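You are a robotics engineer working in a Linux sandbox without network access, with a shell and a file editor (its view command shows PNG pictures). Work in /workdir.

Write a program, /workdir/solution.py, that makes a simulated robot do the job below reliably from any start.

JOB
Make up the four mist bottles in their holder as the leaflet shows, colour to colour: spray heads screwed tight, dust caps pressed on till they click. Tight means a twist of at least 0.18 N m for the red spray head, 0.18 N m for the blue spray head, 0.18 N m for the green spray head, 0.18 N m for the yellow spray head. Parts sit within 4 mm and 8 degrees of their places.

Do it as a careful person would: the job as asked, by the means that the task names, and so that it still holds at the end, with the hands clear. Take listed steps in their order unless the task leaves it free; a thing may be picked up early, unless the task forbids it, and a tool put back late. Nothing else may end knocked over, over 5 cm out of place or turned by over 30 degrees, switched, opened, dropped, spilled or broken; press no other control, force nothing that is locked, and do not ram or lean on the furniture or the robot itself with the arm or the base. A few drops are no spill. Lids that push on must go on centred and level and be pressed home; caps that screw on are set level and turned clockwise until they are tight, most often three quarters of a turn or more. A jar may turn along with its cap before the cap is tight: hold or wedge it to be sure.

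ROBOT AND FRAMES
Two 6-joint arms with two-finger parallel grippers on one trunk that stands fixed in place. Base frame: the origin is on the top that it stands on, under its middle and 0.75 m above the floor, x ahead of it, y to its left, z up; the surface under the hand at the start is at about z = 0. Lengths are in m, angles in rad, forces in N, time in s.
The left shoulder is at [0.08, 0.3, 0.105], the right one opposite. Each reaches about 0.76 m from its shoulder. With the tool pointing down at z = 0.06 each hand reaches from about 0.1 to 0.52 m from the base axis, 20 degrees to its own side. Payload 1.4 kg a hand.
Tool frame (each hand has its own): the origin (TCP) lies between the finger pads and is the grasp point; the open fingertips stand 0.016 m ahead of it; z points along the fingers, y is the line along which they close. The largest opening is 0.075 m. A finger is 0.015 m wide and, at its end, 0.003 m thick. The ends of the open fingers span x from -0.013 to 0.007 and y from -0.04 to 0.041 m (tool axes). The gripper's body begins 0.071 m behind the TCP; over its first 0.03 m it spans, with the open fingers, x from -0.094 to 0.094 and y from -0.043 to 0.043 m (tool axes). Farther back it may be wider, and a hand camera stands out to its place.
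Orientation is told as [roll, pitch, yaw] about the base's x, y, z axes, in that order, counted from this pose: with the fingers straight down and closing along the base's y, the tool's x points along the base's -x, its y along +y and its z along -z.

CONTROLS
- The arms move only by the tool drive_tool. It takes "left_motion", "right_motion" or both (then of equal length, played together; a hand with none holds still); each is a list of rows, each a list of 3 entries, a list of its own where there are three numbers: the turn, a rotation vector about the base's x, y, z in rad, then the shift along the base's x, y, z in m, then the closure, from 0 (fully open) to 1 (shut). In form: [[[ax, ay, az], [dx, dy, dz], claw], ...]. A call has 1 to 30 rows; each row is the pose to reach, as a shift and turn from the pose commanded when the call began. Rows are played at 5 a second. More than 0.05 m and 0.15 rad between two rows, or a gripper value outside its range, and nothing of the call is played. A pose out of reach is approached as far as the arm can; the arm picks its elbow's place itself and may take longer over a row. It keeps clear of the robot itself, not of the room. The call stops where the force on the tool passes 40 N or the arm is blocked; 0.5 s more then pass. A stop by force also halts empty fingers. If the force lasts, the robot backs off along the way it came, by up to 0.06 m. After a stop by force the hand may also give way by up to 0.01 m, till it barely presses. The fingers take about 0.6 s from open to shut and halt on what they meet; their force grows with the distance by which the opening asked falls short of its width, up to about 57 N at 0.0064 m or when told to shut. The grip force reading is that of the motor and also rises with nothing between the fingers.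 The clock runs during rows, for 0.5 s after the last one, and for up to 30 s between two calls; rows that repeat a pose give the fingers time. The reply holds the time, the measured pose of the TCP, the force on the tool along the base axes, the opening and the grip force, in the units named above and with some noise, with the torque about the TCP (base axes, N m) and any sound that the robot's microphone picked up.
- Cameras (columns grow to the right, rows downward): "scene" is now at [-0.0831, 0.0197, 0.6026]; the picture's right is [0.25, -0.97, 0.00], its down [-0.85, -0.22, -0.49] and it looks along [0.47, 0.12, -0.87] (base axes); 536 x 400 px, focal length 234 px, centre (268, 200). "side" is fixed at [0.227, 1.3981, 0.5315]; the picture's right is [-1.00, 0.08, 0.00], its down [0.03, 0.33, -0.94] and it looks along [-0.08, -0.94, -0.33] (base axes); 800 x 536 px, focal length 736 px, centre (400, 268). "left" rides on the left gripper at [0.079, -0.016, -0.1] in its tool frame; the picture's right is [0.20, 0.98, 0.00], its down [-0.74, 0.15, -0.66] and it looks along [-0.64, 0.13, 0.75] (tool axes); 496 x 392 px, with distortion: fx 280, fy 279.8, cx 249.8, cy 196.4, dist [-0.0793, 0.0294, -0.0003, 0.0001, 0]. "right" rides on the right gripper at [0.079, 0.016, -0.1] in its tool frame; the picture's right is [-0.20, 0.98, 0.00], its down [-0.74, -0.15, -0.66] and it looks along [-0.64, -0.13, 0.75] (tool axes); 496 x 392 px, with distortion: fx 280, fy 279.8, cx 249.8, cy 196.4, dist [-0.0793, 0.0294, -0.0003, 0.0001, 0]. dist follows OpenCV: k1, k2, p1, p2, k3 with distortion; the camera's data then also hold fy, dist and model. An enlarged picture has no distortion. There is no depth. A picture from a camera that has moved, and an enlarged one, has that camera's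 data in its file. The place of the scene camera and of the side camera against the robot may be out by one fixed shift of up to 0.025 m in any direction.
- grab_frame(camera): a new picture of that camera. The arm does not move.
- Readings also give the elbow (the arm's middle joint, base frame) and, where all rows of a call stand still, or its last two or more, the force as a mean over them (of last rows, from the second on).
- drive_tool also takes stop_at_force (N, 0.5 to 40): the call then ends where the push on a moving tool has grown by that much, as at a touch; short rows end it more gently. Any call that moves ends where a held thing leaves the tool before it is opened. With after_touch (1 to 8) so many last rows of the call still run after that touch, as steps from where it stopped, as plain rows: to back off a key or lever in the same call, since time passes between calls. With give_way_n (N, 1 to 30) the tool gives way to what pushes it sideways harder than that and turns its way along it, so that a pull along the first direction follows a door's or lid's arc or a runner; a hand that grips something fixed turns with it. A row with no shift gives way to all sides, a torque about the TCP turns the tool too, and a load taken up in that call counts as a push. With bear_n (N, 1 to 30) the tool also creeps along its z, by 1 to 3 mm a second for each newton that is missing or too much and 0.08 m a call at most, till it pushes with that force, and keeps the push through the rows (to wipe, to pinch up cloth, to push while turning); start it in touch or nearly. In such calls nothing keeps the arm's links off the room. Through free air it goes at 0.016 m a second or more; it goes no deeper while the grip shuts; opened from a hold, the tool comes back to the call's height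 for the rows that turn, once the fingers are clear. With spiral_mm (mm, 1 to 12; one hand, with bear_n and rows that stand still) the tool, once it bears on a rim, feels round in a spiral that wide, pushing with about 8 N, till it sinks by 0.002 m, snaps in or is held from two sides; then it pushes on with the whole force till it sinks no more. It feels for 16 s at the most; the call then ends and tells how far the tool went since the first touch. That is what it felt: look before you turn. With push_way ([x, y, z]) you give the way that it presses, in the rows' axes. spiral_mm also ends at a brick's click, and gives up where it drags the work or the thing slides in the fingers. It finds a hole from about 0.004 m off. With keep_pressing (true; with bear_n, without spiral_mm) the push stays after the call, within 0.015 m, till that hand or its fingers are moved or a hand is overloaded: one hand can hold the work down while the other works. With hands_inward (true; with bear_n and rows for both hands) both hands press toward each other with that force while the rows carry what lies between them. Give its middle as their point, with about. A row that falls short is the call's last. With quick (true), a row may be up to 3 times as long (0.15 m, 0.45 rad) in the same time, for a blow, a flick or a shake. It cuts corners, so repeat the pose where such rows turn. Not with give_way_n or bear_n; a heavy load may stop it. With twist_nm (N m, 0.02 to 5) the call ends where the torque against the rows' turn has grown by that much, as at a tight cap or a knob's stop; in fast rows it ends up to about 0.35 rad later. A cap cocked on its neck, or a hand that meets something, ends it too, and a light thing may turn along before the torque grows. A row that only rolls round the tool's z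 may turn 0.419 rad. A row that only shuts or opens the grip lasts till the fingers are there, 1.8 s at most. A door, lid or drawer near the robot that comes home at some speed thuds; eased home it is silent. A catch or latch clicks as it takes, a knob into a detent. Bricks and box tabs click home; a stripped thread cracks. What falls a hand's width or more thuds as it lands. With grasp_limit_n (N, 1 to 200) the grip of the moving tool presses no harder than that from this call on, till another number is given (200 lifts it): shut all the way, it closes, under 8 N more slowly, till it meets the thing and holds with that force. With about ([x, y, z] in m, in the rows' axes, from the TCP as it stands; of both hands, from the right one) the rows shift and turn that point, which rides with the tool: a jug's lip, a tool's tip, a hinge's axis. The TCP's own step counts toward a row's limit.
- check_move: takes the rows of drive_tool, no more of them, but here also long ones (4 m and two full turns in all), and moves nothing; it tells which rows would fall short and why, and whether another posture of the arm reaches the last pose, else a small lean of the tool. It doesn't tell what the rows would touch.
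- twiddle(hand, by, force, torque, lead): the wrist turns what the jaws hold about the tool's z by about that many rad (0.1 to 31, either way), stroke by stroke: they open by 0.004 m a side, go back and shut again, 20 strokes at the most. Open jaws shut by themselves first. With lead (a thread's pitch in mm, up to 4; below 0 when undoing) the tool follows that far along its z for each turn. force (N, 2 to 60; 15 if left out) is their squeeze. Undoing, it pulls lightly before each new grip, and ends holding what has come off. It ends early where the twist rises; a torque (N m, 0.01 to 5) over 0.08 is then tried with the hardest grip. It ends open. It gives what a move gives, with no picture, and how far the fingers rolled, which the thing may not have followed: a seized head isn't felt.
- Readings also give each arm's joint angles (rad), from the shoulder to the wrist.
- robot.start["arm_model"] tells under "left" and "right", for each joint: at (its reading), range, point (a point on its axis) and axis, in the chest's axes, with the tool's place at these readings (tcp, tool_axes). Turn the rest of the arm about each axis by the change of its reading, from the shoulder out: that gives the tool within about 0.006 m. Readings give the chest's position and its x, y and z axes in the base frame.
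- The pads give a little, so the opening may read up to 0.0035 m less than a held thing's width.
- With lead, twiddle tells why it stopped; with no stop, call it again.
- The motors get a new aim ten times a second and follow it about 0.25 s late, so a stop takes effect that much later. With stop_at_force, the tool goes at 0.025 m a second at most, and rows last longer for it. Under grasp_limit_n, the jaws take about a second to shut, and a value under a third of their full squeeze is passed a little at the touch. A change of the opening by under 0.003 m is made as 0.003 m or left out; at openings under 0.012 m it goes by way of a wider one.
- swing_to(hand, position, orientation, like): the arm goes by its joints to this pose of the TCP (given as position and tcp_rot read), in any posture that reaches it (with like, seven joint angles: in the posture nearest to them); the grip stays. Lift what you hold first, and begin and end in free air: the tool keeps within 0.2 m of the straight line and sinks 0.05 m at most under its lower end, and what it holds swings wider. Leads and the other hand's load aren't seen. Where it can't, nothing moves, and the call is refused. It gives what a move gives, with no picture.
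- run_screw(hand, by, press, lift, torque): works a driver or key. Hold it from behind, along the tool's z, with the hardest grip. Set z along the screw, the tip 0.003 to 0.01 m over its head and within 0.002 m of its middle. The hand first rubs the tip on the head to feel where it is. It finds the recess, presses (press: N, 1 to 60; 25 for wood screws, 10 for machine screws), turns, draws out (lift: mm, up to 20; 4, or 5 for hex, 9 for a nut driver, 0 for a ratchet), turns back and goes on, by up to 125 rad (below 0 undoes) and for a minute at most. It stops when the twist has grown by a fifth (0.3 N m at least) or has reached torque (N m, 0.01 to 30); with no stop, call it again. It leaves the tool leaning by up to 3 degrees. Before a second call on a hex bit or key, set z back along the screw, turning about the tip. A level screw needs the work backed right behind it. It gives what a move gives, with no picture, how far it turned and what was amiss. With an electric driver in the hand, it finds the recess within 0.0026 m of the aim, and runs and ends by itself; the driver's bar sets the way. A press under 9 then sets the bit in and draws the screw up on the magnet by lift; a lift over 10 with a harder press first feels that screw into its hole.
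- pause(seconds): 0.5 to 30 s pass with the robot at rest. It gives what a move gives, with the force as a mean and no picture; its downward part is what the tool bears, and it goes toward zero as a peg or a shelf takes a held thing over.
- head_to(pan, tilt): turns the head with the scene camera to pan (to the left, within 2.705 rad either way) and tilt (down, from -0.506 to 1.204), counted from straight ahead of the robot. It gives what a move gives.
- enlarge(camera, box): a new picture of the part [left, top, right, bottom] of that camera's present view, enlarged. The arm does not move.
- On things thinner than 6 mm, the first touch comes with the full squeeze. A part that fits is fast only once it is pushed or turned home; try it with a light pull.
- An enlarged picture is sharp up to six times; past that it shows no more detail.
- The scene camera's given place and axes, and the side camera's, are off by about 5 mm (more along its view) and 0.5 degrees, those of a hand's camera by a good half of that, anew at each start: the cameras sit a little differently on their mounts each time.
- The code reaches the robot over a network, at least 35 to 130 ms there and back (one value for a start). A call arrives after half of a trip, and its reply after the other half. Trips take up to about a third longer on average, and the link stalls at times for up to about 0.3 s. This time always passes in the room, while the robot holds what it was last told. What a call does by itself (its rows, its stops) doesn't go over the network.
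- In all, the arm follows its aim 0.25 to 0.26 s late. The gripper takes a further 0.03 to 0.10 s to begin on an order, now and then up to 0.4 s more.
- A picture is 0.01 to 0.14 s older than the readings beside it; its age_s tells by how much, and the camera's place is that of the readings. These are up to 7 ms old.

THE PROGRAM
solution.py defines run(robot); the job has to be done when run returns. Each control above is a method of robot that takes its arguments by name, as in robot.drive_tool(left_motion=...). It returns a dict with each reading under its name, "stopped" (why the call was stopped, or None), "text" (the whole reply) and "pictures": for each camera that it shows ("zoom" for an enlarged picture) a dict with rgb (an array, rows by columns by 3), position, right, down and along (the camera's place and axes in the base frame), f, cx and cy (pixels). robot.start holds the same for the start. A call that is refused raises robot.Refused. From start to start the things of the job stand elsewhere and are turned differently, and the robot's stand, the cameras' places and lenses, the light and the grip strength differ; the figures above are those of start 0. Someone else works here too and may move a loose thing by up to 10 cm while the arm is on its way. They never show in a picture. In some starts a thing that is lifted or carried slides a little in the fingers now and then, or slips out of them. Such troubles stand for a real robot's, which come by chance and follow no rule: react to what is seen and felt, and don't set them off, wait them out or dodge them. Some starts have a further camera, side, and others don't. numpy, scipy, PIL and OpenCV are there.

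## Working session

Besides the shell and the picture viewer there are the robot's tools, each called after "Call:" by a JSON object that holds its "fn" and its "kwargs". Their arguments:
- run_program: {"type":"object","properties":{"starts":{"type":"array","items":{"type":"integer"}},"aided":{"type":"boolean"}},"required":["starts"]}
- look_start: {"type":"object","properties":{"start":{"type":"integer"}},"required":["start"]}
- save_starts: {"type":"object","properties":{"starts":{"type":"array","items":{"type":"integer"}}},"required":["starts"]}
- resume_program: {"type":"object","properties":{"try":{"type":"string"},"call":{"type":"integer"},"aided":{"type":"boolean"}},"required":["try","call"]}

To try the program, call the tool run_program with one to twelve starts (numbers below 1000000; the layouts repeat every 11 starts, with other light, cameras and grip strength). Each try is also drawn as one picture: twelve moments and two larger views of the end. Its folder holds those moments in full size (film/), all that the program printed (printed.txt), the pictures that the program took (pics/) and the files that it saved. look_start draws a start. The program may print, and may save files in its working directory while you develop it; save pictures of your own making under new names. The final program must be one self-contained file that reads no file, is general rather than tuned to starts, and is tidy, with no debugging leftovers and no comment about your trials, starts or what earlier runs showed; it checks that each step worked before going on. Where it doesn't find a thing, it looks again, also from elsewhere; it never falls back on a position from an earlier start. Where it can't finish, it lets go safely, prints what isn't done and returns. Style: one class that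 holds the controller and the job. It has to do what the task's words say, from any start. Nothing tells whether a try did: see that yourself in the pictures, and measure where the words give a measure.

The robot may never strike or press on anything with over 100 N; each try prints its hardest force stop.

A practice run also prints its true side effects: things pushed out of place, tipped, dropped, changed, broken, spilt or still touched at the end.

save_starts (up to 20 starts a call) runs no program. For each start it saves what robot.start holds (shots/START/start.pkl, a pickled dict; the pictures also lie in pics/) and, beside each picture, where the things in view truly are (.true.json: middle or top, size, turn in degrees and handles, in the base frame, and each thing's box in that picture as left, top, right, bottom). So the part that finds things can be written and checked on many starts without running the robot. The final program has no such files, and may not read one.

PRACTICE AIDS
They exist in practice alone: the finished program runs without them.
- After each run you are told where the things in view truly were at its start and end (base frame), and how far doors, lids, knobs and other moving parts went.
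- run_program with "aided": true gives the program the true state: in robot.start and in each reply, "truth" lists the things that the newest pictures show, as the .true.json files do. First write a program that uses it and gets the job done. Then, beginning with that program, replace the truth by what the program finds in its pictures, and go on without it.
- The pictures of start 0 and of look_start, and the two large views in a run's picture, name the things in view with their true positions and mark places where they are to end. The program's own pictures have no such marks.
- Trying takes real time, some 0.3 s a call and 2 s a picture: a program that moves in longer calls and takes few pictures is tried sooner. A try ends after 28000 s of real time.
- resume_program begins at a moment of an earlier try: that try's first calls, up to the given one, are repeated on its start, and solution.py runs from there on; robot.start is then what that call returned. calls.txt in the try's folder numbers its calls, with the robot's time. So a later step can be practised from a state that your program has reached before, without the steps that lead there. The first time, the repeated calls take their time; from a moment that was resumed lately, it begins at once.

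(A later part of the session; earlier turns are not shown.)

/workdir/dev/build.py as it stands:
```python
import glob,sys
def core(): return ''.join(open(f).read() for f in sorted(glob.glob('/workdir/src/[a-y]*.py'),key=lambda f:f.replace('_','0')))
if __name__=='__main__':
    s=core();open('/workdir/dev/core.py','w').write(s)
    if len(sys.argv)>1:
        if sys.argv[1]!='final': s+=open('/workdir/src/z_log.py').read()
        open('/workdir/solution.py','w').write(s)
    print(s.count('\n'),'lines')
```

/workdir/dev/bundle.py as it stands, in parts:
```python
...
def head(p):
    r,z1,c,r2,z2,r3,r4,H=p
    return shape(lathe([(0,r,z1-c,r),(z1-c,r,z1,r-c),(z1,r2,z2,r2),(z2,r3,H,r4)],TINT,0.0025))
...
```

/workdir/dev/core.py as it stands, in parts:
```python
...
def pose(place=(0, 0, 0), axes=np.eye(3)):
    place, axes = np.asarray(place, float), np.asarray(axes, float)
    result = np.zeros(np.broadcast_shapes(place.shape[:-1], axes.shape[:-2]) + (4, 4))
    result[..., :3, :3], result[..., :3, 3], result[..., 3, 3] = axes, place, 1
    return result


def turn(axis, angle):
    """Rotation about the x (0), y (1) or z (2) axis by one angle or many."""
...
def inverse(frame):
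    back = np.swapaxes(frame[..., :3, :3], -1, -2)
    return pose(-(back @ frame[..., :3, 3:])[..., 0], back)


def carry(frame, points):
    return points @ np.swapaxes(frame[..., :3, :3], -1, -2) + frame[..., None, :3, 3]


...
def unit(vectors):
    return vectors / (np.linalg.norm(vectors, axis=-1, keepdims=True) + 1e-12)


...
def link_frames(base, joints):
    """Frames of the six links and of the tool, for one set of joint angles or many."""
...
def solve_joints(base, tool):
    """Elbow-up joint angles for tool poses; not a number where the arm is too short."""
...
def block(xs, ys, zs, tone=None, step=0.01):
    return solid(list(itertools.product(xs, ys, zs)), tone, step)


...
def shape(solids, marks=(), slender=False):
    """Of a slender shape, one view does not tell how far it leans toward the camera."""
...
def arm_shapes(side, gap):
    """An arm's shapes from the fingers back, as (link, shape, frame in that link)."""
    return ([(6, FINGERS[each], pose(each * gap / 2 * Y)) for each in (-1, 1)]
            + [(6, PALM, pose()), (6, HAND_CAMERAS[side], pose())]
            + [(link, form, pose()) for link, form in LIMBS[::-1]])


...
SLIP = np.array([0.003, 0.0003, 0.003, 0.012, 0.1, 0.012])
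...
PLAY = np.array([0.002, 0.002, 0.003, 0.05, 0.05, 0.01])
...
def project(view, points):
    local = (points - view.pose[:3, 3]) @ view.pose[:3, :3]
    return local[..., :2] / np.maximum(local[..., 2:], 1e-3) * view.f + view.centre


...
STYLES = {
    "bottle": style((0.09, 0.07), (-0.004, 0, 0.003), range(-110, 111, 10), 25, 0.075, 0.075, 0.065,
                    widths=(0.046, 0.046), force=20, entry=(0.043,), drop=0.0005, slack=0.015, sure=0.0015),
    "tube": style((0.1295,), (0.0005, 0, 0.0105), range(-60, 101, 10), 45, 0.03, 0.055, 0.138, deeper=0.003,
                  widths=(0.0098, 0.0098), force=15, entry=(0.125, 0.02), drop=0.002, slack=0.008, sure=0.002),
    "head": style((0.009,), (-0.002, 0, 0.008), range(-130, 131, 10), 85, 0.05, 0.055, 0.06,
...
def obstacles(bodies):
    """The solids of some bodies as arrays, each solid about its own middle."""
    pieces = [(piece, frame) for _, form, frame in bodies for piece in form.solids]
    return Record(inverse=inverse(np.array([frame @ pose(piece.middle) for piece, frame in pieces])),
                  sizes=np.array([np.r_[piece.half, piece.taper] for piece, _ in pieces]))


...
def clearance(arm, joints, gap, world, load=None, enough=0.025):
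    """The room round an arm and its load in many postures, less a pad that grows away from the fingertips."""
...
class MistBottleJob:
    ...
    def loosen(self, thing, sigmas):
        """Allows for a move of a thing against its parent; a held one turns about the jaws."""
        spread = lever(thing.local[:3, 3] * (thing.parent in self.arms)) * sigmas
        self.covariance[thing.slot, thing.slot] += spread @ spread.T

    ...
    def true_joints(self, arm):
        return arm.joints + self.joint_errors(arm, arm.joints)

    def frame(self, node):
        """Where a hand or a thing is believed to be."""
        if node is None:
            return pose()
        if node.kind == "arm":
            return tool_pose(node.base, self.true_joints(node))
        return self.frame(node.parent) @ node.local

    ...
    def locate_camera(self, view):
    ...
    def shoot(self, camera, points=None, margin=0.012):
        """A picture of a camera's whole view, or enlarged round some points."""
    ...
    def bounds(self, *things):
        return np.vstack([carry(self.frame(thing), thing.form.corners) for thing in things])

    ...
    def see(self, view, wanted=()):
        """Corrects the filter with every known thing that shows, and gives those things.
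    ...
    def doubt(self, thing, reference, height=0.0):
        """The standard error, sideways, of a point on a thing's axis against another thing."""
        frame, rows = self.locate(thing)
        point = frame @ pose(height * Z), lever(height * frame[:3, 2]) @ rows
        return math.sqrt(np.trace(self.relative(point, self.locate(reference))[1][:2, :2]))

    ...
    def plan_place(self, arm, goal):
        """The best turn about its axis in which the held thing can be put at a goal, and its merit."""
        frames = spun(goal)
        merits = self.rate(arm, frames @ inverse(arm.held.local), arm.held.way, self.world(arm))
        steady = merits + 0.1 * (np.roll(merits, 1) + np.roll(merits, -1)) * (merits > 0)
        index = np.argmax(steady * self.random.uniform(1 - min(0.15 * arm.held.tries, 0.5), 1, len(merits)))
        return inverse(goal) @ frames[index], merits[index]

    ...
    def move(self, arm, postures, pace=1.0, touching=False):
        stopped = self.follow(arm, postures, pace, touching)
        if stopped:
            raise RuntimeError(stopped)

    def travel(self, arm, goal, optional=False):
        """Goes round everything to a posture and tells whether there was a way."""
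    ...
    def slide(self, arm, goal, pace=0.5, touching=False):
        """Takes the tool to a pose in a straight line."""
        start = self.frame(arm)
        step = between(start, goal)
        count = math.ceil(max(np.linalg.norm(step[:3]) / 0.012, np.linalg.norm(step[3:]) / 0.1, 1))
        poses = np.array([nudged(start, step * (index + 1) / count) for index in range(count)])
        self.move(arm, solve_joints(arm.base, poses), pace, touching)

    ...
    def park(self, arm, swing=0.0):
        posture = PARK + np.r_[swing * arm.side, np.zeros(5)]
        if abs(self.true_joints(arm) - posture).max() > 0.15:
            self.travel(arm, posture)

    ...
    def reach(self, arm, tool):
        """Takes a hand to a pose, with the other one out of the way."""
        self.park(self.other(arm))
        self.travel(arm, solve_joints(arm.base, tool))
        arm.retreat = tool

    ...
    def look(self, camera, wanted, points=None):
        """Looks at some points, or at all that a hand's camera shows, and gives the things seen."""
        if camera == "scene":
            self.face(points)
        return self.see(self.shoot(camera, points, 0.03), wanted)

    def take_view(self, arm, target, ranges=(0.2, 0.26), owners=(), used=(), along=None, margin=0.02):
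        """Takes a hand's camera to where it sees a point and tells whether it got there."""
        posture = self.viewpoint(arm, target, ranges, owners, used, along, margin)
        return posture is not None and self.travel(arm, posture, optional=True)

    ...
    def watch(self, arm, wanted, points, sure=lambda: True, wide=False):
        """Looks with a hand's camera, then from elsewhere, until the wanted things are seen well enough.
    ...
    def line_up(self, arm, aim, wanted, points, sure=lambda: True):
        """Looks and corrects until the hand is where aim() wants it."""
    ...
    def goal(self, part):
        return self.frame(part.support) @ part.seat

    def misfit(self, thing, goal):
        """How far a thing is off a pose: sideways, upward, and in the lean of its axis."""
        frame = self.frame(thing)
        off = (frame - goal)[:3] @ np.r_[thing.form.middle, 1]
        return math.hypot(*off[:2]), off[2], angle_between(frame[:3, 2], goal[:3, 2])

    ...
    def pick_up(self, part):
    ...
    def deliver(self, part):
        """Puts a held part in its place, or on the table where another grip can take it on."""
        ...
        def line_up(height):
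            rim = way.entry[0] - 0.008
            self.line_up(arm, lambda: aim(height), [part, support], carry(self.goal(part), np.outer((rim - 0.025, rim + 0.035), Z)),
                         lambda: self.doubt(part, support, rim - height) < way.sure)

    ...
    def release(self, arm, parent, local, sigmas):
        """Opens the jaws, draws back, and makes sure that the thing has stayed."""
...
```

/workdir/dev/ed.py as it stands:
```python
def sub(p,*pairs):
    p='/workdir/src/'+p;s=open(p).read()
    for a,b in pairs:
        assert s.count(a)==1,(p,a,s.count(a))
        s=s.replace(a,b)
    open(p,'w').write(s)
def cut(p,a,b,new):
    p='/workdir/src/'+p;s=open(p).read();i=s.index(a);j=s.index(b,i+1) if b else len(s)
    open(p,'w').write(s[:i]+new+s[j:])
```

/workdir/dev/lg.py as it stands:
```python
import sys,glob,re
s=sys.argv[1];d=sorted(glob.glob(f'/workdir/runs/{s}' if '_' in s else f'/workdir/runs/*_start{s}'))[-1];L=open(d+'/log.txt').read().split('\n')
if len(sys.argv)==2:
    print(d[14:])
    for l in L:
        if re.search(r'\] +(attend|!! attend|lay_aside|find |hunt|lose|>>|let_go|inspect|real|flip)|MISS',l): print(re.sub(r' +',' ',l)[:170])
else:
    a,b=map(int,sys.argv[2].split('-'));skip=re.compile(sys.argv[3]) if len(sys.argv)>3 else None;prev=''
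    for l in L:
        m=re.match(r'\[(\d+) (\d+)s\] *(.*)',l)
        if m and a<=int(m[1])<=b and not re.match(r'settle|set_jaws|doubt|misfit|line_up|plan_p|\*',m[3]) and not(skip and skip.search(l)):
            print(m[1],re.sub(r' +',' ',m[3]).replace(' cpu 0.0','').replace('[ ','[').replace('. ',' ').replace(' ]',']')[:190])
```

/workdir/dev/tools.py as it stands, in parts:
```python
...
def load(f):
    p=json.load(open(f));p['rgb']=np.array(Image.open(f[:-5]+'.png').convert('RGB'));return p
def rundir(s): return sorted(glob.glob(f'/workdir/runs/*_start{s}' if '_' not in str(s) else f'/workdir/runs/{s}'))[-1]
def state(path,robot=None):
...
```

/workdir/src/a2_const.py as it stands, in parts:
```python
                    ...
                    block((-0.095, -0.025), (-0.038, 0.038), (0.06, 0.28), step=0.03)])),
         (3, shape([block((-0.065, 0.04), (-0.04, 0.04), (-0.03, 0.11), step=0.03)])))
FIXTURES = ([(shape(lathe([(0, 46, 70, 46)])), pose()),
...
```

```bash
cd /workdir/dev; ls ../runs/036_start72/ck; cat > x3.py <<'E'
arm=next(a for a in job.arms if a.held);head=arm.held;bottle=head.support
spin,merit=job.plan_place(arm,job.goal(head));seat=head.seat@spin
def aim(h,off=0*Z): return pose(off+h*Z)@job.frame(bottle)@seat@inverse(head.local)
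job.reach(arm,aim(.04));job.watch(arm,[head,bottle],job.bounds(head,bottle),wide=True)
pts=carry(job.goal(head),np.outer((-.005,.055),Z))
job.line_up(arm,lambda:aim(.028),[head,bottle],pts,lambda:job.doubt(head,bottle)<.001)
V=unit(job.frame(arm)[:3,1]*(1,1,0));U=np.cross(V,Z)
def hooked(tilt,s,h):
    F=job.frame(bottle)@seat;R=Rotation.from_rotvec(np.cross(Z,u)*math.radians(tilt)).as_matrix()
    return pose(F[:3,3]+s*1e-3*u+h*1e-3*Z,R@F[:3,:3])@inverse(head.local)
for (tilt,s),u in itertools.product(((10,1.2),(13,1.5),(7,1.0),(10,1.8)),(V,-V,U,-U)):
    M=np.array([u,np.cross(Z,u),Z]).T*1e3
    off=lambda:str(((job.frame(head)-job.goal(head))[:3,3]@M).round(1).tolist()).replace(' ','')
    job.line_up(arm,lambda:hooked(tilt,s,13),[head,bottle],pts,lambda:job.doubt(head,bottle)<.001)
    o0=off();job.slide(arm,hooked(tilt,s,2.5),.3);o1=off()
    job.move(arm,solve_joints(arm.base,np.array([hooked(tilt/2,s/2,2.5),hooked(0,0,2.5)])),.3,touching=True);o2=off()
    print(getattr(robot,'_n',0),tilt,s,o0,o1,o2,'OK'*int(job.misfit(head,job.goal(head))[1]<.0048))
    tw=head.local@turn(2,.2)@inverse(head.local)
    job.slide(arm,job.frame(arm)@tw);job.slide(arm,aim(.018)@tw)
    job.loosen(bottle,[.0008,.0008,.003,.01,.01,0]);job.loosen(head,.3*SLIP);job.look(arm.name,[head,bottle],pts)
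    if job.frame(bottle)[2,3]-job.frame(job.holder)[2,3]>.009: print('lifted');break
E
echo '{"do":"/workdir/dev/x3.py","resume":"/workdir/runs/036_start72/ck/held.pkl"}' > opts.json; python build.py dev; sed -n 446,452p ../runs/036_start72/calls.txt | cut -c1-100
```

```text
end.pkl
held.pkl
miss195.pkl
miss196.pkl
miss198.pkl
2154 lines
446 601.0 s drive_tool
447 602.8 s drive_tool
448 602.8 s enlarge
449 606.7 s drive_tool
450 609.3 s drive_tool
451 609.4 s enlarge
452 610.5 s drive_tool
```

Call:
{"fn": "resume_program", "kwargs": {"try": "036_start72", "call": 448, "aided": true}}

```text
start 72: the program ran to its end; ended at 695 s after 74 calls; force stops 0; side effects: mist head red is still touched; picture: runs/037_start72/film.png
truly, at the start (base frame, m): bottle holder middle [0.361, 0.022, 0.02], turned 97.0 degrees; red mist bottle middle [0.223, 0.397, 0.068], turned -138.0 degrees; dip tube middle [0.381, -0.288, 0.077], turned -98.0 degrees; blue mist bottle middle [0.135, 0.037, 0.068], turned -118.0 degrees; dip tube middle [0.375, -0.336, 0.077], turned -98.0 degrees; green mist bottle middle [0.355, 0.25, 0.068], turned 53.0 degrees; dip tube middle [0.369, -0.383, 0.077], turned -98.0 degrees; yellow mist bottle middle [0.2, 0.125, 0.068], turned 179.0 degrees; dip tube middle [0.362, -0.431, 0.077], turned -98.0 degrees; red spray head middle [0.26, -0.172, 0.013], turned -180.0 degrees; red dust cap middle [0.293, -0.411, 0.012], turned 136.0 degrees; blue spray head middle [0.154, -0.226, 0.013], turned -77.0 degrees; blue dust cap middle [0.092, -0.033, 0.012], turned 102.0 degrees; green spray head middle [0.346, -0.216, 0.013], turned 35.0 degrees; yellow spray head middle [0.486, -0.251, 0.013], turned -119.0 degrees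; yellow dust cap middle [0.215, -0.089, 0.012], turned 19.0 degrees
truly, at the end (base frame, m): bottle holder middle [0.361, 0.022, 0.02], turned 97.0 degrees; red mist bottle middle [0.373, -0.091, 0.086], turned 127.0 degrees; blue mist bottle middle [0.365, -0.016, 0.073], turned -96.0 degrees; dip tube middle [0.365, -0.017, 0.09], turned -58.0 degrees; green mist bottle middle [0.356, 0.06, 0.073], turned 19.0 degrees; dip tube middle [0.354, 0.06, 0.09], turned -39.0 degrees; yellow mist bottle middle [0.347, 0.135, 0.073], turned -174.0 degrees; dip tube middle [0.346, 0.134, 0.09], turned -41.0 degrees; red spray head middle [0.374, -0.091, 0.17], turned 100.0 degrees; blue spray head middle [0.154, -0.226, 0.013], turned -77.0 degrees; blue dust cap middle [0.092, -0.033, 0.012], turned 102.0 degrees; green spray head middle [0.346, -0.216, 0.013], turned 35.0 degrees; green dust cap middle [0.136, -0.391, 0.012], turned 33.0 degrees; yellow spray head middle [0.486, -0.251, 0.013], turned -119.0 degrees; yellow dust cap middle [0.215, -0.089, 0.012], turned 19.0 degrees; leaflet middle [0.552, 0.088, 0.133], turned -85.0 degrees
16 10 1.2 [1.2,-0.2,13.6] [1.2,-0.4,5.0] [-1.0,0.2,2.6] OK
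27 10 1.2 [1.4,-0.1,13.6] [0.6,0.4,5.6] [-1.6,1.5,6.3] 
38 10 1.2 [1.6,-0.2,12.9] [2.2,1.6,7.2] [0.8,1.3,7.4] 
52 10 1.2 [1.4,1.1,11.4] [1.0,-1.0,6.4] [0.4,-1.1,3.3] OK
62 13 1.5 [0.9,0.4,12.8] [1.7,-0.6,6.0] [1.5,-0.2,8.1] 
72 13 1.5 [1.4,-0.4,13.1] [0.6,0.8,6.3] [-0.8,1.7,7.2] 
lifted
```

```bash
cd /workdir/dev; cat > x3.py <<'E'
rng=np.random.default_rng(0);count=0
for head in job.heads:
    bottle=head.support
    while head.parent not in job.arms: job.pick_up(head)
    while job.plan_place(head.parent,job.goal(head))[1]<.1 or head.way is not STYLES['head']:
        job.deliver(head)
        while head.parent not in job.arms: job.pick_up(head)
    arm=head.parent
    spin,merit=job.plan_place(arm,job.goal(head));seat=head.seat@spin
    def aim(h,off=0*Z,tw=0): return pose(off+h*Z)@job.frame(bottle)@seat@turn(2,tw)@inverse(head.local)
    job.reach(arm,aim(.04));job.watch(arm,[head,bottle],job.bounds(head,bottle),wide=True)
    pts=carry(job.goal(head),np.outer((-.005,.055),Z))
    job.line_up(arm,lambda:aim(.028),[head,bottle],pts,lambda:job.doubt(head,bottle)<.001)
    V=unit(job.frame(arm)[:3,1]*(1,1,0));U=np.cross(V,Z);M=np.array([U,V,Z]).T*1e3
    off=lambda:str(((job.frame(head)-job.goal(head))[:3,3]@M).round(1).tolist()).replace(' ','')
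    inn=lambda:job.misfit(head,job.goal(head))[1]<.0045
    for k in range(5):
        job.line_up(arm,lambda:aim(.011),[head,bottle],pts,lambda:job.doubt(head,bottle)<.001)
        job.slide(arm,aim(.003),.3);out=[off()]
        for tws in ((.1,.2),(.1,0,-.1,-.2),(-.1,0,.1,.2),(.1,0)):
            if inn(): break
            job.move(arm,solve_joints(arm.base,np.array([aim(.002,tw=t) for t in tws])),.4,touching=True);out.append(off())
        print(getattr(robot,'_n',0),*out,'OK'*int(inn()))
        if job.misfit(head,job.goal(head))[1]<.002 or k==4: break
        job.slide(arm,aim(.018))
        job.loosen(bottle,[.0008,.0008,.003,.01,.01,0]);job.loosen(head,.3*SLIP);job.look(arm.name,[head,bottle],pts)
        if job.frame(bottle)[2,3]-job.frame(job.holder)[2,3]>.009: print('lifted');job.slide(arm,pose(-.012*Z)@job.frame(arm));break
    try: job.release(arm,bottle,seat,.4*PLAY)
    except RuntimeError: print('cocked')
E
python build.py dev
```

```text
2154 lines
```

Call:
{"fn": "resume_program", "kwargs": {"try": "036_start72", "call": 448, "aided": true}}

```text
start 72: the program ran to its end; ended at 773 s after 125 calls; force stops 0; side effects: mist head green is still touched; mist head red is still touched; picture: runs/038_start72/film.png
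truly, at the start (base frame, m): bottle holder middle [0.361, 0.022, 0.02], turned 97.0 degrees; red mist bottle middle [0.223, 0.397, 0.068], turned -138.0 degrees; dip tube middle [0.381, -0.288, 0.077], turned -98.0 degrees; blue mist bottle middle [0.135, 0.037, 0.068], turned -118.0 degrees; dip tube middle [0.375, -0.336, 0.077], turned -98.0 degrees; green mist bottle middle [0.355, 0.25, 0.068], turned 53.0 degrees; dip tube middle [0.369, -0.383, 0.077], turned -98.0 degrees; yellow mist bottle middle [0.2, 0.125, 0.068], turned 179.0 degrees; dip tube middle [0.362, -0.431, 0.077], turned -98.0 degrees; red spray head middle [0.26, -0.172, 0.013], turned -180.0 degrees; red dust cap middle [0.293, -0.411, 0.012], turned 136.0 degrees; blue spray head middle [0.154, -0.226, 0.013], turned -77.0 degrees; blue dust cap middle [0.092, -0.033, 0.012], turned 102.0 degrees; green spray head middle [0.346, -0.216, 0.013], turned 35.0 degrees; yellow spray head middle [0.486, -0.251, 0.013], turned -119.0 degrees; yellow dust cap middle [0.215, -0.089, 0.012], turned 19.0 degrees
truly, at the end (base frame, m): bottle holder middle [0.361, 0.022, 0.02], turned 97.0 degrees; red mist bottle middle [0.376, -0.093, 0.073], turned 121.0 degrees; dip tube middle [0.375, -0.093, 0.09], turned -89.0 degrees; blue mist bottle middle [0.364, -0.014, 0.073], turned -92.0 degrees; dip tube middle [0.364, -0.014, 0.09], turned -58.0 degrees; green mist bottle middle [0.356, 0.06, 0.073], turned 19.0 degrees; dip tube middle [0.354, 0.06, 0.09], turned -39.0 degrees; yellow mist bottle middle [0.347, 0.135, 0.073], turned -174.0 degrees; dip tube middle [0.346, 0.134, 0.09], turned -41.0 degrees; red spray head middle [0.378, -0.094, 0.157], turned 100.0 degrees; red dust cap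 middle [0.293, -0.411, 0.012], turned 136.0 degrees; blue spray head middle [0.364, -0.014, 0.156], turned 55.0 degrees; blue dust cap middle [0.092, -0.033, 0.012], turned 102.0 degrees; green spray head middle [0.346, -0.217, 0.013], turned 36.0 degrees; green dust cap middle [0.136, -0.391, 0.012], turned 33.0 degrees; yellow spray head middle [0.486, -0.251, 0.013], turned -119.0 degrees
12 [0.2,1.0,5.1] [-0.3,-0.8,1.4] OK
87 [1.9,-0.0,6.9] [1.6,-2.2,6.9] [0.8,-2.2,7.4] [0.9,-1.6,7.6] [0.9,-1.5,7.7] 
99 [-0.2,1.3,3.5] OK
111 [1.2,0.9,7.2] [0.9,1.5,1.6] OK
e
    raise RuntimeError(f"the {arm.name} hand is blocked")
RuntimeError: the right hand is blocked
```

```bash
cd /workdir/dev; python lg.py 038_start72 113-125 | cut -c1-190 | grep -v "^.*-> 0\.\|File\|\^" | head -24; ls ../runs/038_start72/film | tail -4; python - <<'E'
import cv2,glob,numpy as np
f=sorted(glob.glob('/workdir/runs/038_start72/film/*'))
im=cv2.imread('/workdir/runs/038_start72/film.png');print(im.shape)
h=im.shape[0];cv2.imwrite('/tmp/a.png',im[int(h*.55):])
E
```

```text
113 left [-0.8 -0.4 -0.2] [0 0.3 -0.1] F [0.7, -0.7, 0.1]
114 see#114 left f597 0.1s rhe:0.89/0 bhe:0.87/4 ~rbo:0.84/1 bbo:0.80/4 gbo:0.82/4 tu:0.93/2 | bhe E[0.9 -0.3 1.1] 1d 
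114 pick_up green spray head
114 plan_relay green spray head ?  .
114 -> right ? [-7.9 -0 6.7] cpu 1.1
114 gap 0.05 0.2
114 route left [0.0, -0.9, 2.0, -0.2, 0.0, 0.0] 2 legs cpu 0.1
116 route right [0.66, 0.1, 1.98, 1.09, 0.24, -1.52] 2 legs cpu 0.2
119 see#119 right f262 0.2s ghe:0.89/0 yca:0.96/1 ho:0.93/4 rbo:0.81/7 | ghe E[-0 -0.4 -0.1] 0d 
121 left [-0.6 -0 0.2] [-0 0 -0.] F [0.3, 1.8, 0.6]
122 see#122 right f580 0.1s ghe:0.85/4 | ghe E[-0 -0.4 -0.1] 0d 
124 left [-0.5 0.1 -0] [0.2 0.2 0.2] F [-1.9, -0.5, -0.5]
08_744s.png
09_744s.png
10_773s.png
11_773s.png
(1000, 1280, 3)
```

View /tmp/a.png

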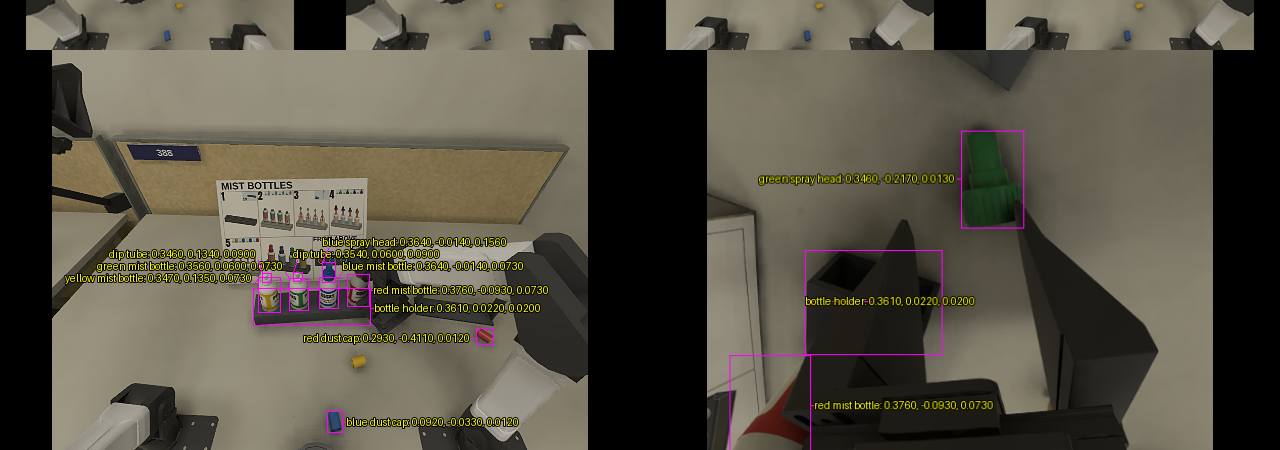

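```bash
cd /workdir/dev; grep -a -A12 "^\[124" ../runs/038_start72/log.txt | cut -c1-150 | head -12; cat tools.py | head -60; cat > /tmp/t.py <<'E'
from tools import *
job=state('038_start72','end')
arm=job.arms[1];q=job.true_joints(arm);T=job.frame(arm)
print(q.round(2),T[:3,3].round(3))
for t in (job.heads[0],job.bottles[0]):
    P=carry(inverse(T)@job.frame(t),np.vstack([s.skin for s in t.form.solids]));
    print(t.name,(P.min(0)*1e3).round(),(P.max(0)*1e3).round(),clearance(arm,q[None],arm.gap,obstacles([(t,t.form,job.frame(t))]))*1e3)
E
export PYTHONPATH=$PYTHONPATH:/workdir/dev:/workdir; python build.py; python /tmp/t.py
```

```text
[124 770s]      left [-0.5  0.1 -0. ] [0.2 0.2 0.2] F [-1.9, -0.5, -0.5]
[124 770s]   settle right [ 338.8 -206.1   24.7]
[126 772s]    !! settle RuntimeError('the right hand is blocked')
[126 772s]   !! pick_up RuntimeError('the right hand is blocked')
[126 772s]  Traceback (most recent call last):
  File "solution.py", line 2151, in run
    exec(open(DEV['do']).read() if DEV['do'].endswith('.py') else DEV['do'], dict(globals(), job=job, robot=robot))
    ~~~~^^^^^^^^^^^^^^^^^^^^^^^^^^^^^^^^^^^^^^^^^^^^^^^^^^^^^^^^^^^^^^^^^^^^^^^^^^^^^^^^^^^^^^^^^^^^^^^^^^^^^^^^^^^
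  File "<string>", line 4, in <module>
  File "solution.py", line 2004, in g
    try: r = f(self, *a, **k)
             ~^^^^^^^^^^^^^^^
import pickle, numpy as np, cv2, math, json, glob, time
from types import SimpleNamespace as NS
import core as C
from core import *
np.set_printoptions(precision=3,suppress=True,linewidth=180)
LEN={'bottle':.135,'tube':.132,'head':.044,'cap':.030,'holder':.039}
def kindof(t):
    n=t['name']
    for k in ('holder','bottle','tube','head','cap'):
        if k in n: return k,(n.split()[0] if n.split()[0] in COLOURS else None)
def tframe(t):
    k,_=kindof(t);return pose(t['centre'])@turn(2,math.radians(t['yaw']))@turn(0,math.radians(t['tilt']))@pose((0,0,-LEN[k]/2))
def start(s): return pickle.load(open(f'/workdir/shots/{s}/start.pkl','rb'))
def draw(view,results,scale=1,img=None):
    im=np.clip(view.rgb,0,255).astype(np.uint8).copy()
    if scale!=1: im=cv2.resize(im,None,fx=scale,fy=scale,interpolation=cv2.INTER_CUBIC)
    for name,r in results:
        if r is None: continue
        px=(r.pixels if hasattr(r,'pixels') else project(view,carry(r.frame,r.edges[:,:3])))
        for p,g in zip((px+0.5)*scale-0.5,r.good):
            cv2.circle(im,(int(round(p[0]*4)),int(round(p[1]*4))),4,(0,255,0) if g>.5 else (255,0,255),-1,cv2.LINE_AA,2)
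        p=px.mean(0)*scale;cv2.putText(im,f'{name} {r.quality:.2f}',(int(p[0])+8,int(p[1])),0,.38,(0,255,255),1)
    return im
def sheet(ims,n,path='/tmp/a.png',w=None,h=None):
    w=w or max(i.shape[1] for i in ims);h=h or max(i.shape[0] for i in ims);o=[]
    for im in ims:
        c=np.zeros((h,w,3),np.uint8);a=im[:h,max(0,(im.shape[1]-w)//2):][:,:w];c[:a.shape[0],:a.shape[1]]=a;o.append(c)
    while len(o)%n:o.append(o[0]*0)
    cv2.imwrite(path,np.vstack([np.hstack(o[k:k+n]) for k in range(0,len(o),n)])[...,::-1])
def undist(p):
    if 'dist' not in p or p['dist'] is None: return p
    K=np.array([[p['f'],0,p['cx']-.5],[0,p['fy'],p['cy']-.5],[0,0,1]]);K2=K.copy();K2[1,1]=p['f']
    return dict(p,rgb=cv2.undistort(p['rgb'],K,np.array(p['dist']),None,K2))
def rackframe(L):
    T=np.array([t['centre'] for t in L if 'tube' in t['name']]);c=T.mean(0);d=np.linalg.svd((T-c)[:,:2])[2][0]
    return pose((c[0],c[1],0))@turn(2,math.atan2(d[1],d[0]))
def fromtruth(job,L,sig=(.0005,.0005,.0003,.005,.005,.01)):
    out={}
    for t in L:
        k,c=kindof(t);th=job.add_thing(k,c);job.put(th,None,tframe(t),sig);th.truth=tframe(t)
    th=job.add_thing('rack',None);job.put(th,None,rackframe(L),sig);th.truth=th.local.copy()
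from PIL import Image
NONE=np.zeros((0,FACETS+2,4))
def load(f):
    p=json.load(open(f));p['rgb']=np.array(Image.open(f[:-5]+'.png').convert('RGB'));return p
def rundir(s): return sorted(glob.glob(f'/workdir/runs/*_start{s}' if '_' not in str(s) else f'/workdir/runs/{s}'))[-1]
def state(path,robot=None):
    job=MistBottleJob.__new__(MistBottleJob);job.__dict__.update(pickle.load(open(path,'rb')));job.robot=robot
    for t in job.things:
        t.form=SHAPES[t.kind]
        if getattr(t,"usual",True): t.way=STYLES.get(t.kind)
    job.stacks=list(map(list,job.stacks))
    for v in job.lenses.values(): v.rgb=np.zeros(v.rgb,np.float32)
    if hasattr(job,'view'): job.view.rgb=job.view.rgb.astype(np.float32)
    return job
def pic(d,n):
    ids=[int(l.split()[0]) for l in open(d+'/calls.txt') if 'enlarge' in l];fs=sorted(glob.glob(d+'/pics/*_zoom.json'),key=lambda f:int(f.split('/')[-1].split('_')[0]))
    return load(fs[ids.index(int(n)-1)-len(ids)])
def plots(sets,n=3,w=440,h=300,path='/tmp/a.png'):
    ims=[]
1978 linesTraceback (most recent call last):
  File "/tmp/t.py", line 2, in <module>
    job=state('038_start72','end')
  File "/workdir/dev/tools.py", line 48, in state
    job=MistBottleJob.__new__(MistBottleJob);job.__dict__.update(pickle.load(open(path,'rb')));job.robot=robot
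                                                                             ~~~~^^^^^^^^^^^
FileNotFoundError: [Errno 2] No such file or directory: '038_start72'
```

```bash
cd /workdir/dev; export PYTHONPATH=$PYTHONPATH:/workdir/dev:/workdir; sed -i "s|state('038_start72','end')|state(rundir('038_start72')+'/ck/end.pkl')|" /tmp/t.py; cat >> /tmp/t.py <<'E'
import pickle
f=open(rundir('038_start72')+'/drive.pkl','rb');D=[]
while True:
    try:D.append(pickle.load(f))
    except EOFError:break
for n,kw,a,b in D[-4:]: print(n,np.array(kw['right_motion'][-1][1])*1e3,(np.array(b['right_position'])-a['right_position'])*1e3,b['right_force'],b['right_wrist_torque'])
E
python /tmp/t.py; python lg.py 69 665-673 | cut -c1-150 | tail -12; python lg.py 69 1120-1128 | cut -c1-150 | tail -10
```

```text
[ 0.62  0.14  2.09  0.87  0.24 -1.56] [ 0.347 -0.197  0.042]
red spray head [ -62. -104. -147.] [-28. -73. -99.] [5.635]
red mist bottle [-101. -110. -110.] [-31. -58.  28.] [2.399]
123 [-0.308 -0.907  1.446] [-0.5 -0.2  0.1] [2.6, 2.2, 0.3] [0.04, -0.01, -0.03]
124 [1.727 0.426 1.045] [ 0.6 -0.9  0.4] [-1.9, -0.5, -0.5] [0.03, -0.01, -0.01]
125 [  1.907  -6.086 -32.221] [11.6  4.3 -8.1] [-3.6, 2.3, 9.9] [0.07, 0.06, -0.07]
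126 [ -8.285 -10.067 -21.038] [ 0.  -1.4 -3.9] [-5.9, 2.1, 17.4] [0.15, 0.1, -0.13]
666 -> 0.16 [137 -16.7 18.9] cpu 0.3
666 plan_relay blue spray head ?  .
666 -> 0.46 [163 -80 18.9] cpu 0.3
666 -> left ? [-7.9 -2.9 4.4] cpu 0.9
667 gap 0.0431 0.3
667 route left [-0.59, 0.91, 0.92, 0.99, 0.33, -1.54] 2 legs cpu 0.2
670 see#670 left f262 0.1s bhe:0.94/1 gca:0.89/1 ra:0.76/4 | bhe E[-0.2 -0.4 0.2] 0d 
673 !! settle RuntimeError('the left hand is blocked')
673 !! line_up RuntimeError('the left hand is blocked')
673 !! pick_up RuntimeError('the left hand is blocked')
673 !! attend RuntimeError('the left hand is blocked')
673 recover
1120 see#1120 left f262 0.1s bhe:0.94/2 gca:0.91/1 ra:0.81/2 | bhe E[-0.3 -0.3 0.2] 0d 
1124 left [-0.8 -0.6 -1] [0.2 0.1 -0] F [1.1, -0.2, 0.8]
1125 see#1125 left f597 0.0s bhe:0.86/0 | bhe E[-0.3 -0.3 0.2] 0d 
1128 !! settle RuntimeError('the left hand is blocked')
1128 !! line_up RuntimeError('the left hand is blocked')
1128 !! pick_up RuntimeError('the left hand is blocked')
1128 !! attend RuntimeError('the left hand is blocked')
1128 recover
```

```bash
cd /workdir/dev; export PYTHONPATH=$PYTHONPATH:/workdir/dev:/workdir; cat > /tmp/t.py <<'E'
from tools import *
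job=state(rundir('038_start72')+'/ck/end.pkl')
arm=job.arms[1];q=job.true_joints(arm);F=link_frames(arm.base,q)
t=job.heads[0];top=job.frame(t)@pose(.044*Z)
for k in range(2,7): print(k,((inverse(F[k])@top)[:3,3]*1e3).round(),(inverse(F[k])[:3,2]).round(2))
E
python /tmp/t.py; tail -2 ../runs/038_start72/calls.txt; cat > x3.py <<'E'
arm=job.arms[1];t=job.heads[0];p=(job.frame(t)@pose(.04*Z))[:3,3]
def over(v,name):
    im=np.clip(v.rgb,0,255).astype(np.uint8).copy();F=link_frames(arm.base,job.true_joints(arm));v.pose=job.locate_camera(v)[0]
    for link,form,off in arm_shapes(arm.side,arm.gap):
        for s in form.solids:
            P=carry(F[link]@off,s.corners)
            if (carry(inverse(v.pose),P)[:,2]>.02).all(): cv2.polylines(im,[cv2.convexHull(project(v,P).astype(np.int32))],True,(0,255,0) if link==6 else (255,0,255),1)
    cv2.imwrite(name,im[...,::-1])
over(job.shoot('scene',p[None],.12),'o0.png')
used=[]
for k in range(3):
    if job.take_view(job.arms[0],p+(0,.02,.0),(.25,.32),[t,t.support],used):
        used.append(job.arms[0].joints);v=job.shoot('left');job.see(v);over(v,f'o{k+1}.png')
E
echo '{"do":"/workdir/dev/x3.py","resume":"/workdir/runs/038_start72/ck/end.pkl"}' > opts.json; python build.py dev
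```

```text
2 [-48. -14. 374.] [-0.8  -0.01 -0.6 ]
3 [-91. -14.  92.] [-0.06 -0.01 -1.  ]
4 [-91.  -9.  21.] [-0.06 -0.25 -0.97]
5 [  8. -91.  21.] [ 0.25 -0.06 -0.97]
6 [ -36.  -91. -145.] [ 0.25 -0.06 -0.97]
572 771.4 s drive_tool
573 772.5 s drive_tool
2154 lines
```

Call:
{"fn": "resume_program", "kwargs": {"try": "038_start72", "call": 573, "aided": true}}

```text
start 72: the program ran to its end; ended at 786 s after 7 calls; force stops 0; side effects: mist head green is still touched; mist head red is still touched; picture: runs/039_start72/film.png
truly, at the start (base frame, m): bottle holder middle [0.361, 0.022, 0.02], turned 97.0 degrees; red mist bottle middle [0.223, 0.397, 0.068], turned -138.0 degrees; dip tube middle [0.381, -0.288, 0.077], turned -98.0 degrees; blue mist bottle middle [0.135, 0.037, 0.068], turned -118.0 degrees; dip tube middle [0.375, -0.336, 0.077], turned -98.0 degrees; green mist bottle middle [0.355, 0.25, 0.068], turned 53.0 degrees; dip tube middle [0.369, -0.383, 0.077], turned -98.0 degrees; yellow mist bottle middle [0.2, 0.125, 0.068], turned 179.0 degrees; dip tube middle [0.362, -0.431, 0.077], turned -98.0 degrees; red spray head middle [0.26, -0.172, 0.013], turned -180.0 degrees; red dust cap middle [0.293, -0.411, 0.012], turned 136.0 degrees; blue spray head middle [0.154, -0.226, 0.013], turned -77.0 degrees; blue dust cap middle [0.092, -0.033, 0.012], turned 102.0 degrees; green spray head middle [0.346, -0.216, 0.013], turned 35.0 degrees; yellow spray head middle [0.486, -0.251, 0.013], turned -119.0 degrees; yellow dust cap middle [0.215, -0.089, 0.012], turned 19.0 degrees
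truly, at the end (base frame, m): bottle holder middle [0.361, 0.022, 0.02], turned 97.0 degrees; red mist bottle middle [0.378, -0.093, 0.073], turned 119.0 degrees; dip tube middle [0.378, -0.093, 0.091], turned -90.0 degrees; blue mist bottle middle [0.364, -0.015, 0.073], turned -92.0 degrees; dip tube middle [0.364, -0.014, 0.09], turned -57.0 degrees; green mist bottle middle [0.356, 0.06, 0.073], turned 19.0 degrees; dip tube middle [0.355, 0.06, 0.09], turned -39.0 degrees; yellow mist bottle middle [0.348, 0.135, 0.073], turned -174.0 degrees; dip tube middle [0.347, 0.134, 0.09], turned -41.0 degrees; red spray head middle [0.382, -0.093, 0.157], turned 99.0 degrees; red dust cap middle [0.293, -0.411, 0.012], turned 136.0 degrees; blue spray head middle [0.364, -0.015, 0.156], turned 55.0 degrees; blue dust cap middle [0.092, -0.033, 0.012], turned 102.0 degrees; green spray head middle [0.356, -0.217, 0.015], turned 27.0 degrees; green dust cap middle [0.136, -0.391, 0.012], turned 33.0 degrees; yellow spray head middle [0.486, -0.251, 0.013], turned -119.0 degrees
```

```bash
cd /workdir/runs/039_start72; python -c "
import cv2,glob,numpy as np
ims=[cv2.resize(cv2.imread(f),(620,480)) for f in sorted(glob.glob('o?.png'))]
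while len(ims)<4: ims.append(ims[0]*0)
cv2.imwrite('/tmp/a.png',np.vstack([np.hstack(ims[:2]),np.hstack(ims[2:])]))"
```

```text
(no output)
```

View /tmp/a.png

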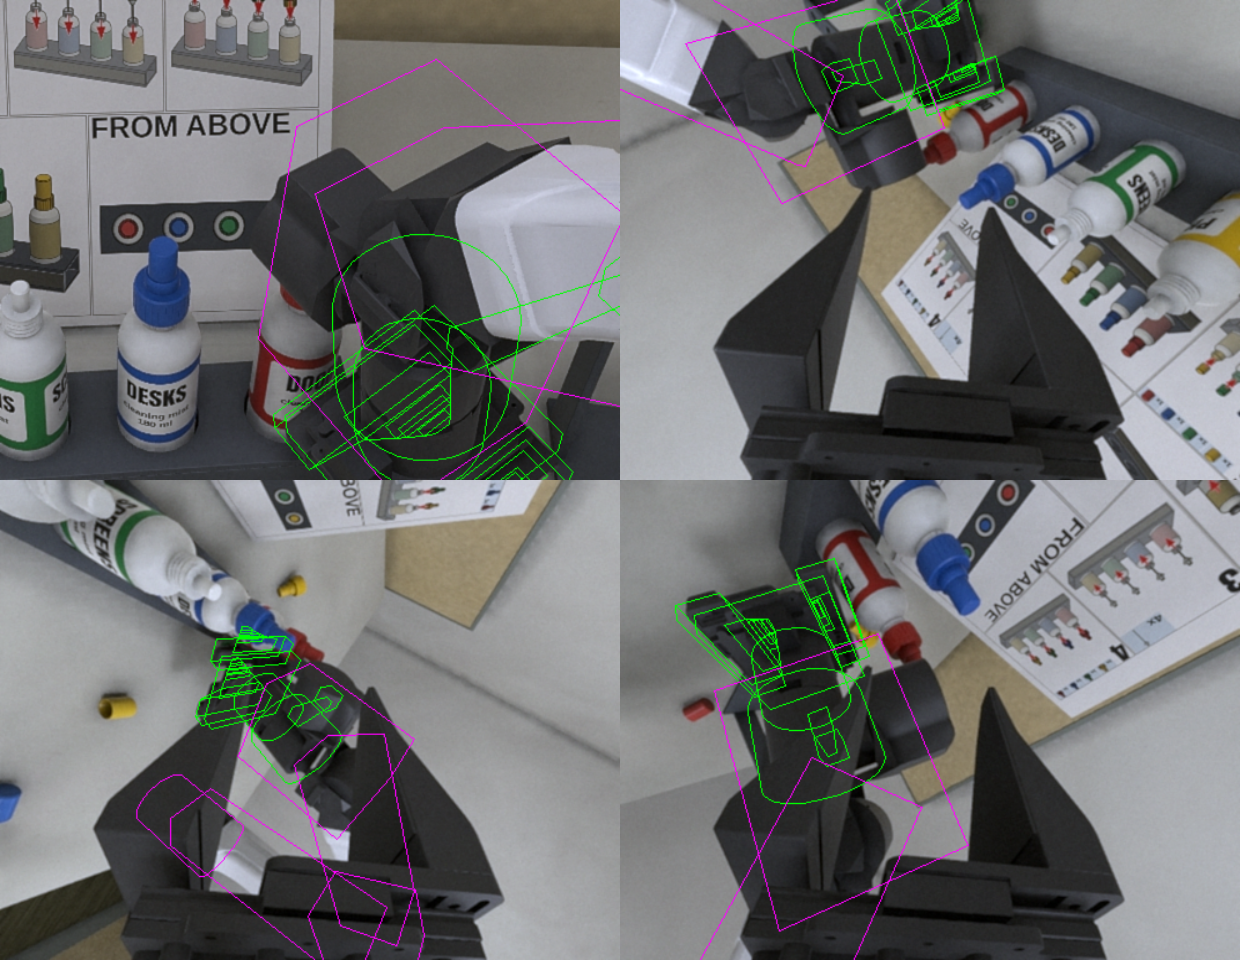

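```bash
cd /workdir/dev; python - <<'E'
from ed import *
sub('a2_const.py',("""         (3, shape([block((-0.065, 0.04), (-0.04, 0.04), (-0.03, 0.11), step=0.03)])))""",
"""         (3, shape([block((-0.05, 0.035), (-0.04, 0.04), (-0.03, 0.05), step=0.02),
                    block((-0.1, 0.04), (-0.031, 0.031), (0.043, 0.105), step=0.015)])))"""))
E
cat > x3.py <<'E'
arm=job.arms[1];t=job.heads[0];p=link_frames(arm.base,job.true_joints(arm))[4,:3,3]
def over(v,name):
    im=(255*np.clip(v.rgb/255,0,1)**.6).astype(np.uint8).copy();F=link_frames(arm.base,job.true_joints(arm));v.pose=job.locate_camera(v)[0]
    for link,form,off in arm_shapes(arm.side,arm.gap)[2:]:
        for s in form.solids:
            P=carry(F[link]@off,s.corners)
            if (carry(inverse(v.pose),P)[:,2]>.02).all(): cv2.polylines(im,[cv2.convexHull(project(v,P).astype(np.int32))],True,(0,200,0) if link==6 else (255,0,255) if link==3 else (0,0,255),1)
    cv2.imwrite(name,im[...,::-1])
job.slide(arm,pose(.08*Z)@job.frame(arm))
T=job.frame(arm)
k=0
for q in ([.9,.3,1.9,.6,0,0],[.9,.3,1.9,-.6,.6,1.5]):
    job.park(job.arms[0]);job.travel(arm,np.array(q));F=link_frames(arm.base,job.true_joints(arm));p=F[3,:3,3]/2+F[4,:3,3]/2
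    over(job.shoot('scene',p[None],.16),f'o{k}.png');k+=1
    for ax in (1,0):
        if job.take_view(job.arms[0],p,(.3,.36),[arm],[],F[3,:3,ax]):
            v=job.shoot('left');job.see(v);over(v,f'o{k}.png');k+=1
E
python build.py dev
```

```text
2155 lines
```

Call:
{"fn": "resume_program", "kwargs": {"try": "038_start72", "call": 573, "aided": true}}

```text
start 72: the program ran to its end; ended at 806 s after 17 calls; force stops 0; side effects: none; picture: runs/040_start72/film.png
truly, at the start (base frame, m): bottle holder middle [0.361, 0.022, 0.02], turned 97.0 degrees; red mist bottle middle [0.223, 0.397, 0.068], turned -138.0 degrees; dip tube middle [0.381, -0.288, 0.077], turned -98.0 degrees; blue mist bottle middle [0.135, 0.037, 0.068], turned -118.0 degrees; dip tube middle [0.375, -0.336, 0.077], turned -98.0 degrees; green mist bottle middle [0.355, 0.25, 0.068], turned 53.0 degrees; dip tube middle [0.369, -0.383, 0.077], turned -98.0 degrees; yellow mist bottle middle [0.2, 0.125, 0.068], turned 179.0 degrees; dip tube middle [0.362, -0.431, 0.077], turned -98.0 degrees; red spray head middle [0.26, -0.172, 0.013], turned -180.0 degrees; red dust cap middle [0.293, -0.411, 0.012], turned 136.0 degrees; blue spray head middle [0.154, -0.226, 0.013], turned -77.0 degrees; blue dust cap middle [0.092, -0.033, 0.012], turned 102.0 degrees; green spray head middle [0.346, -0.216, 0.013], turned 35.0 degrees; yellow spray head middle [0.486, -0.251, 0.013], turned -119.0 degrees; yellow dust cap middle [0.215, -0.089, 0.012], turned 19.0 degrees
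truly, at the end (base frame, m): bottle holder middle [0.361, 0.022, 0.02], turned 97.0 degrees; red mist bottle middle [0.373, -0.09, 0.073], turned 117.0 degrees; blue mist bottle middle [0.364, -0.015, 0.073], turned -91.0 degrees; green mist bottle middle [0.356, 0.06, 0.073], turned 19.0 degrees; dip tube middle [0.354, 0.06, 0.09], turned -39.0 degrees; yellow mist bottle middle [0.347, 0.135, 0.073], turned -174.0 degrees; dip tube middle [0.346, 0.134, 0.09], turned -41.0 degrees; red spray head middle [0.373, -0.09, 0.156], turned 97.0 degrees; red dust cap middle [0.293, -0.411, 0.012], turned 136.0 degrees; blue spray head middle [0.364, -0.015, 0.156], turned 56.0 degrees; blue dust cap middle [0.092, -0.033, 0.012], turned 102.0 degrees; green spray head middle [0.345, -0.222, 0.013], turned 35.0 degrees; green dust cap middle [0.136, -0.391, 0.012], turned 33.0 degrees; yellow spray head middle [0.486, -0.251, 0.013], turned -119.0 degrees; yellow dust cap middle [0.215, -0.089, 0.012], turned 19.0 degrees; leaflet middle [0.552, 0.088, 0.133], turned -85.0 degrees
```

```bash
cd /workdir/runs/040_start72; python -c "
import cv2,glob,numpy as np
ims=[cv2.resize(cv2.imread(f),(520,400)) for f in sorted(glob.glob('o?.png'))]
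while len(ims)<6: ims.append(ims[0]*0)
cv2.imwrite('/tmp/a.png',np.vstack([np.hstack(ims[:3]),np.hstack(ims[3:])]))"
```

```text
(no output)
```

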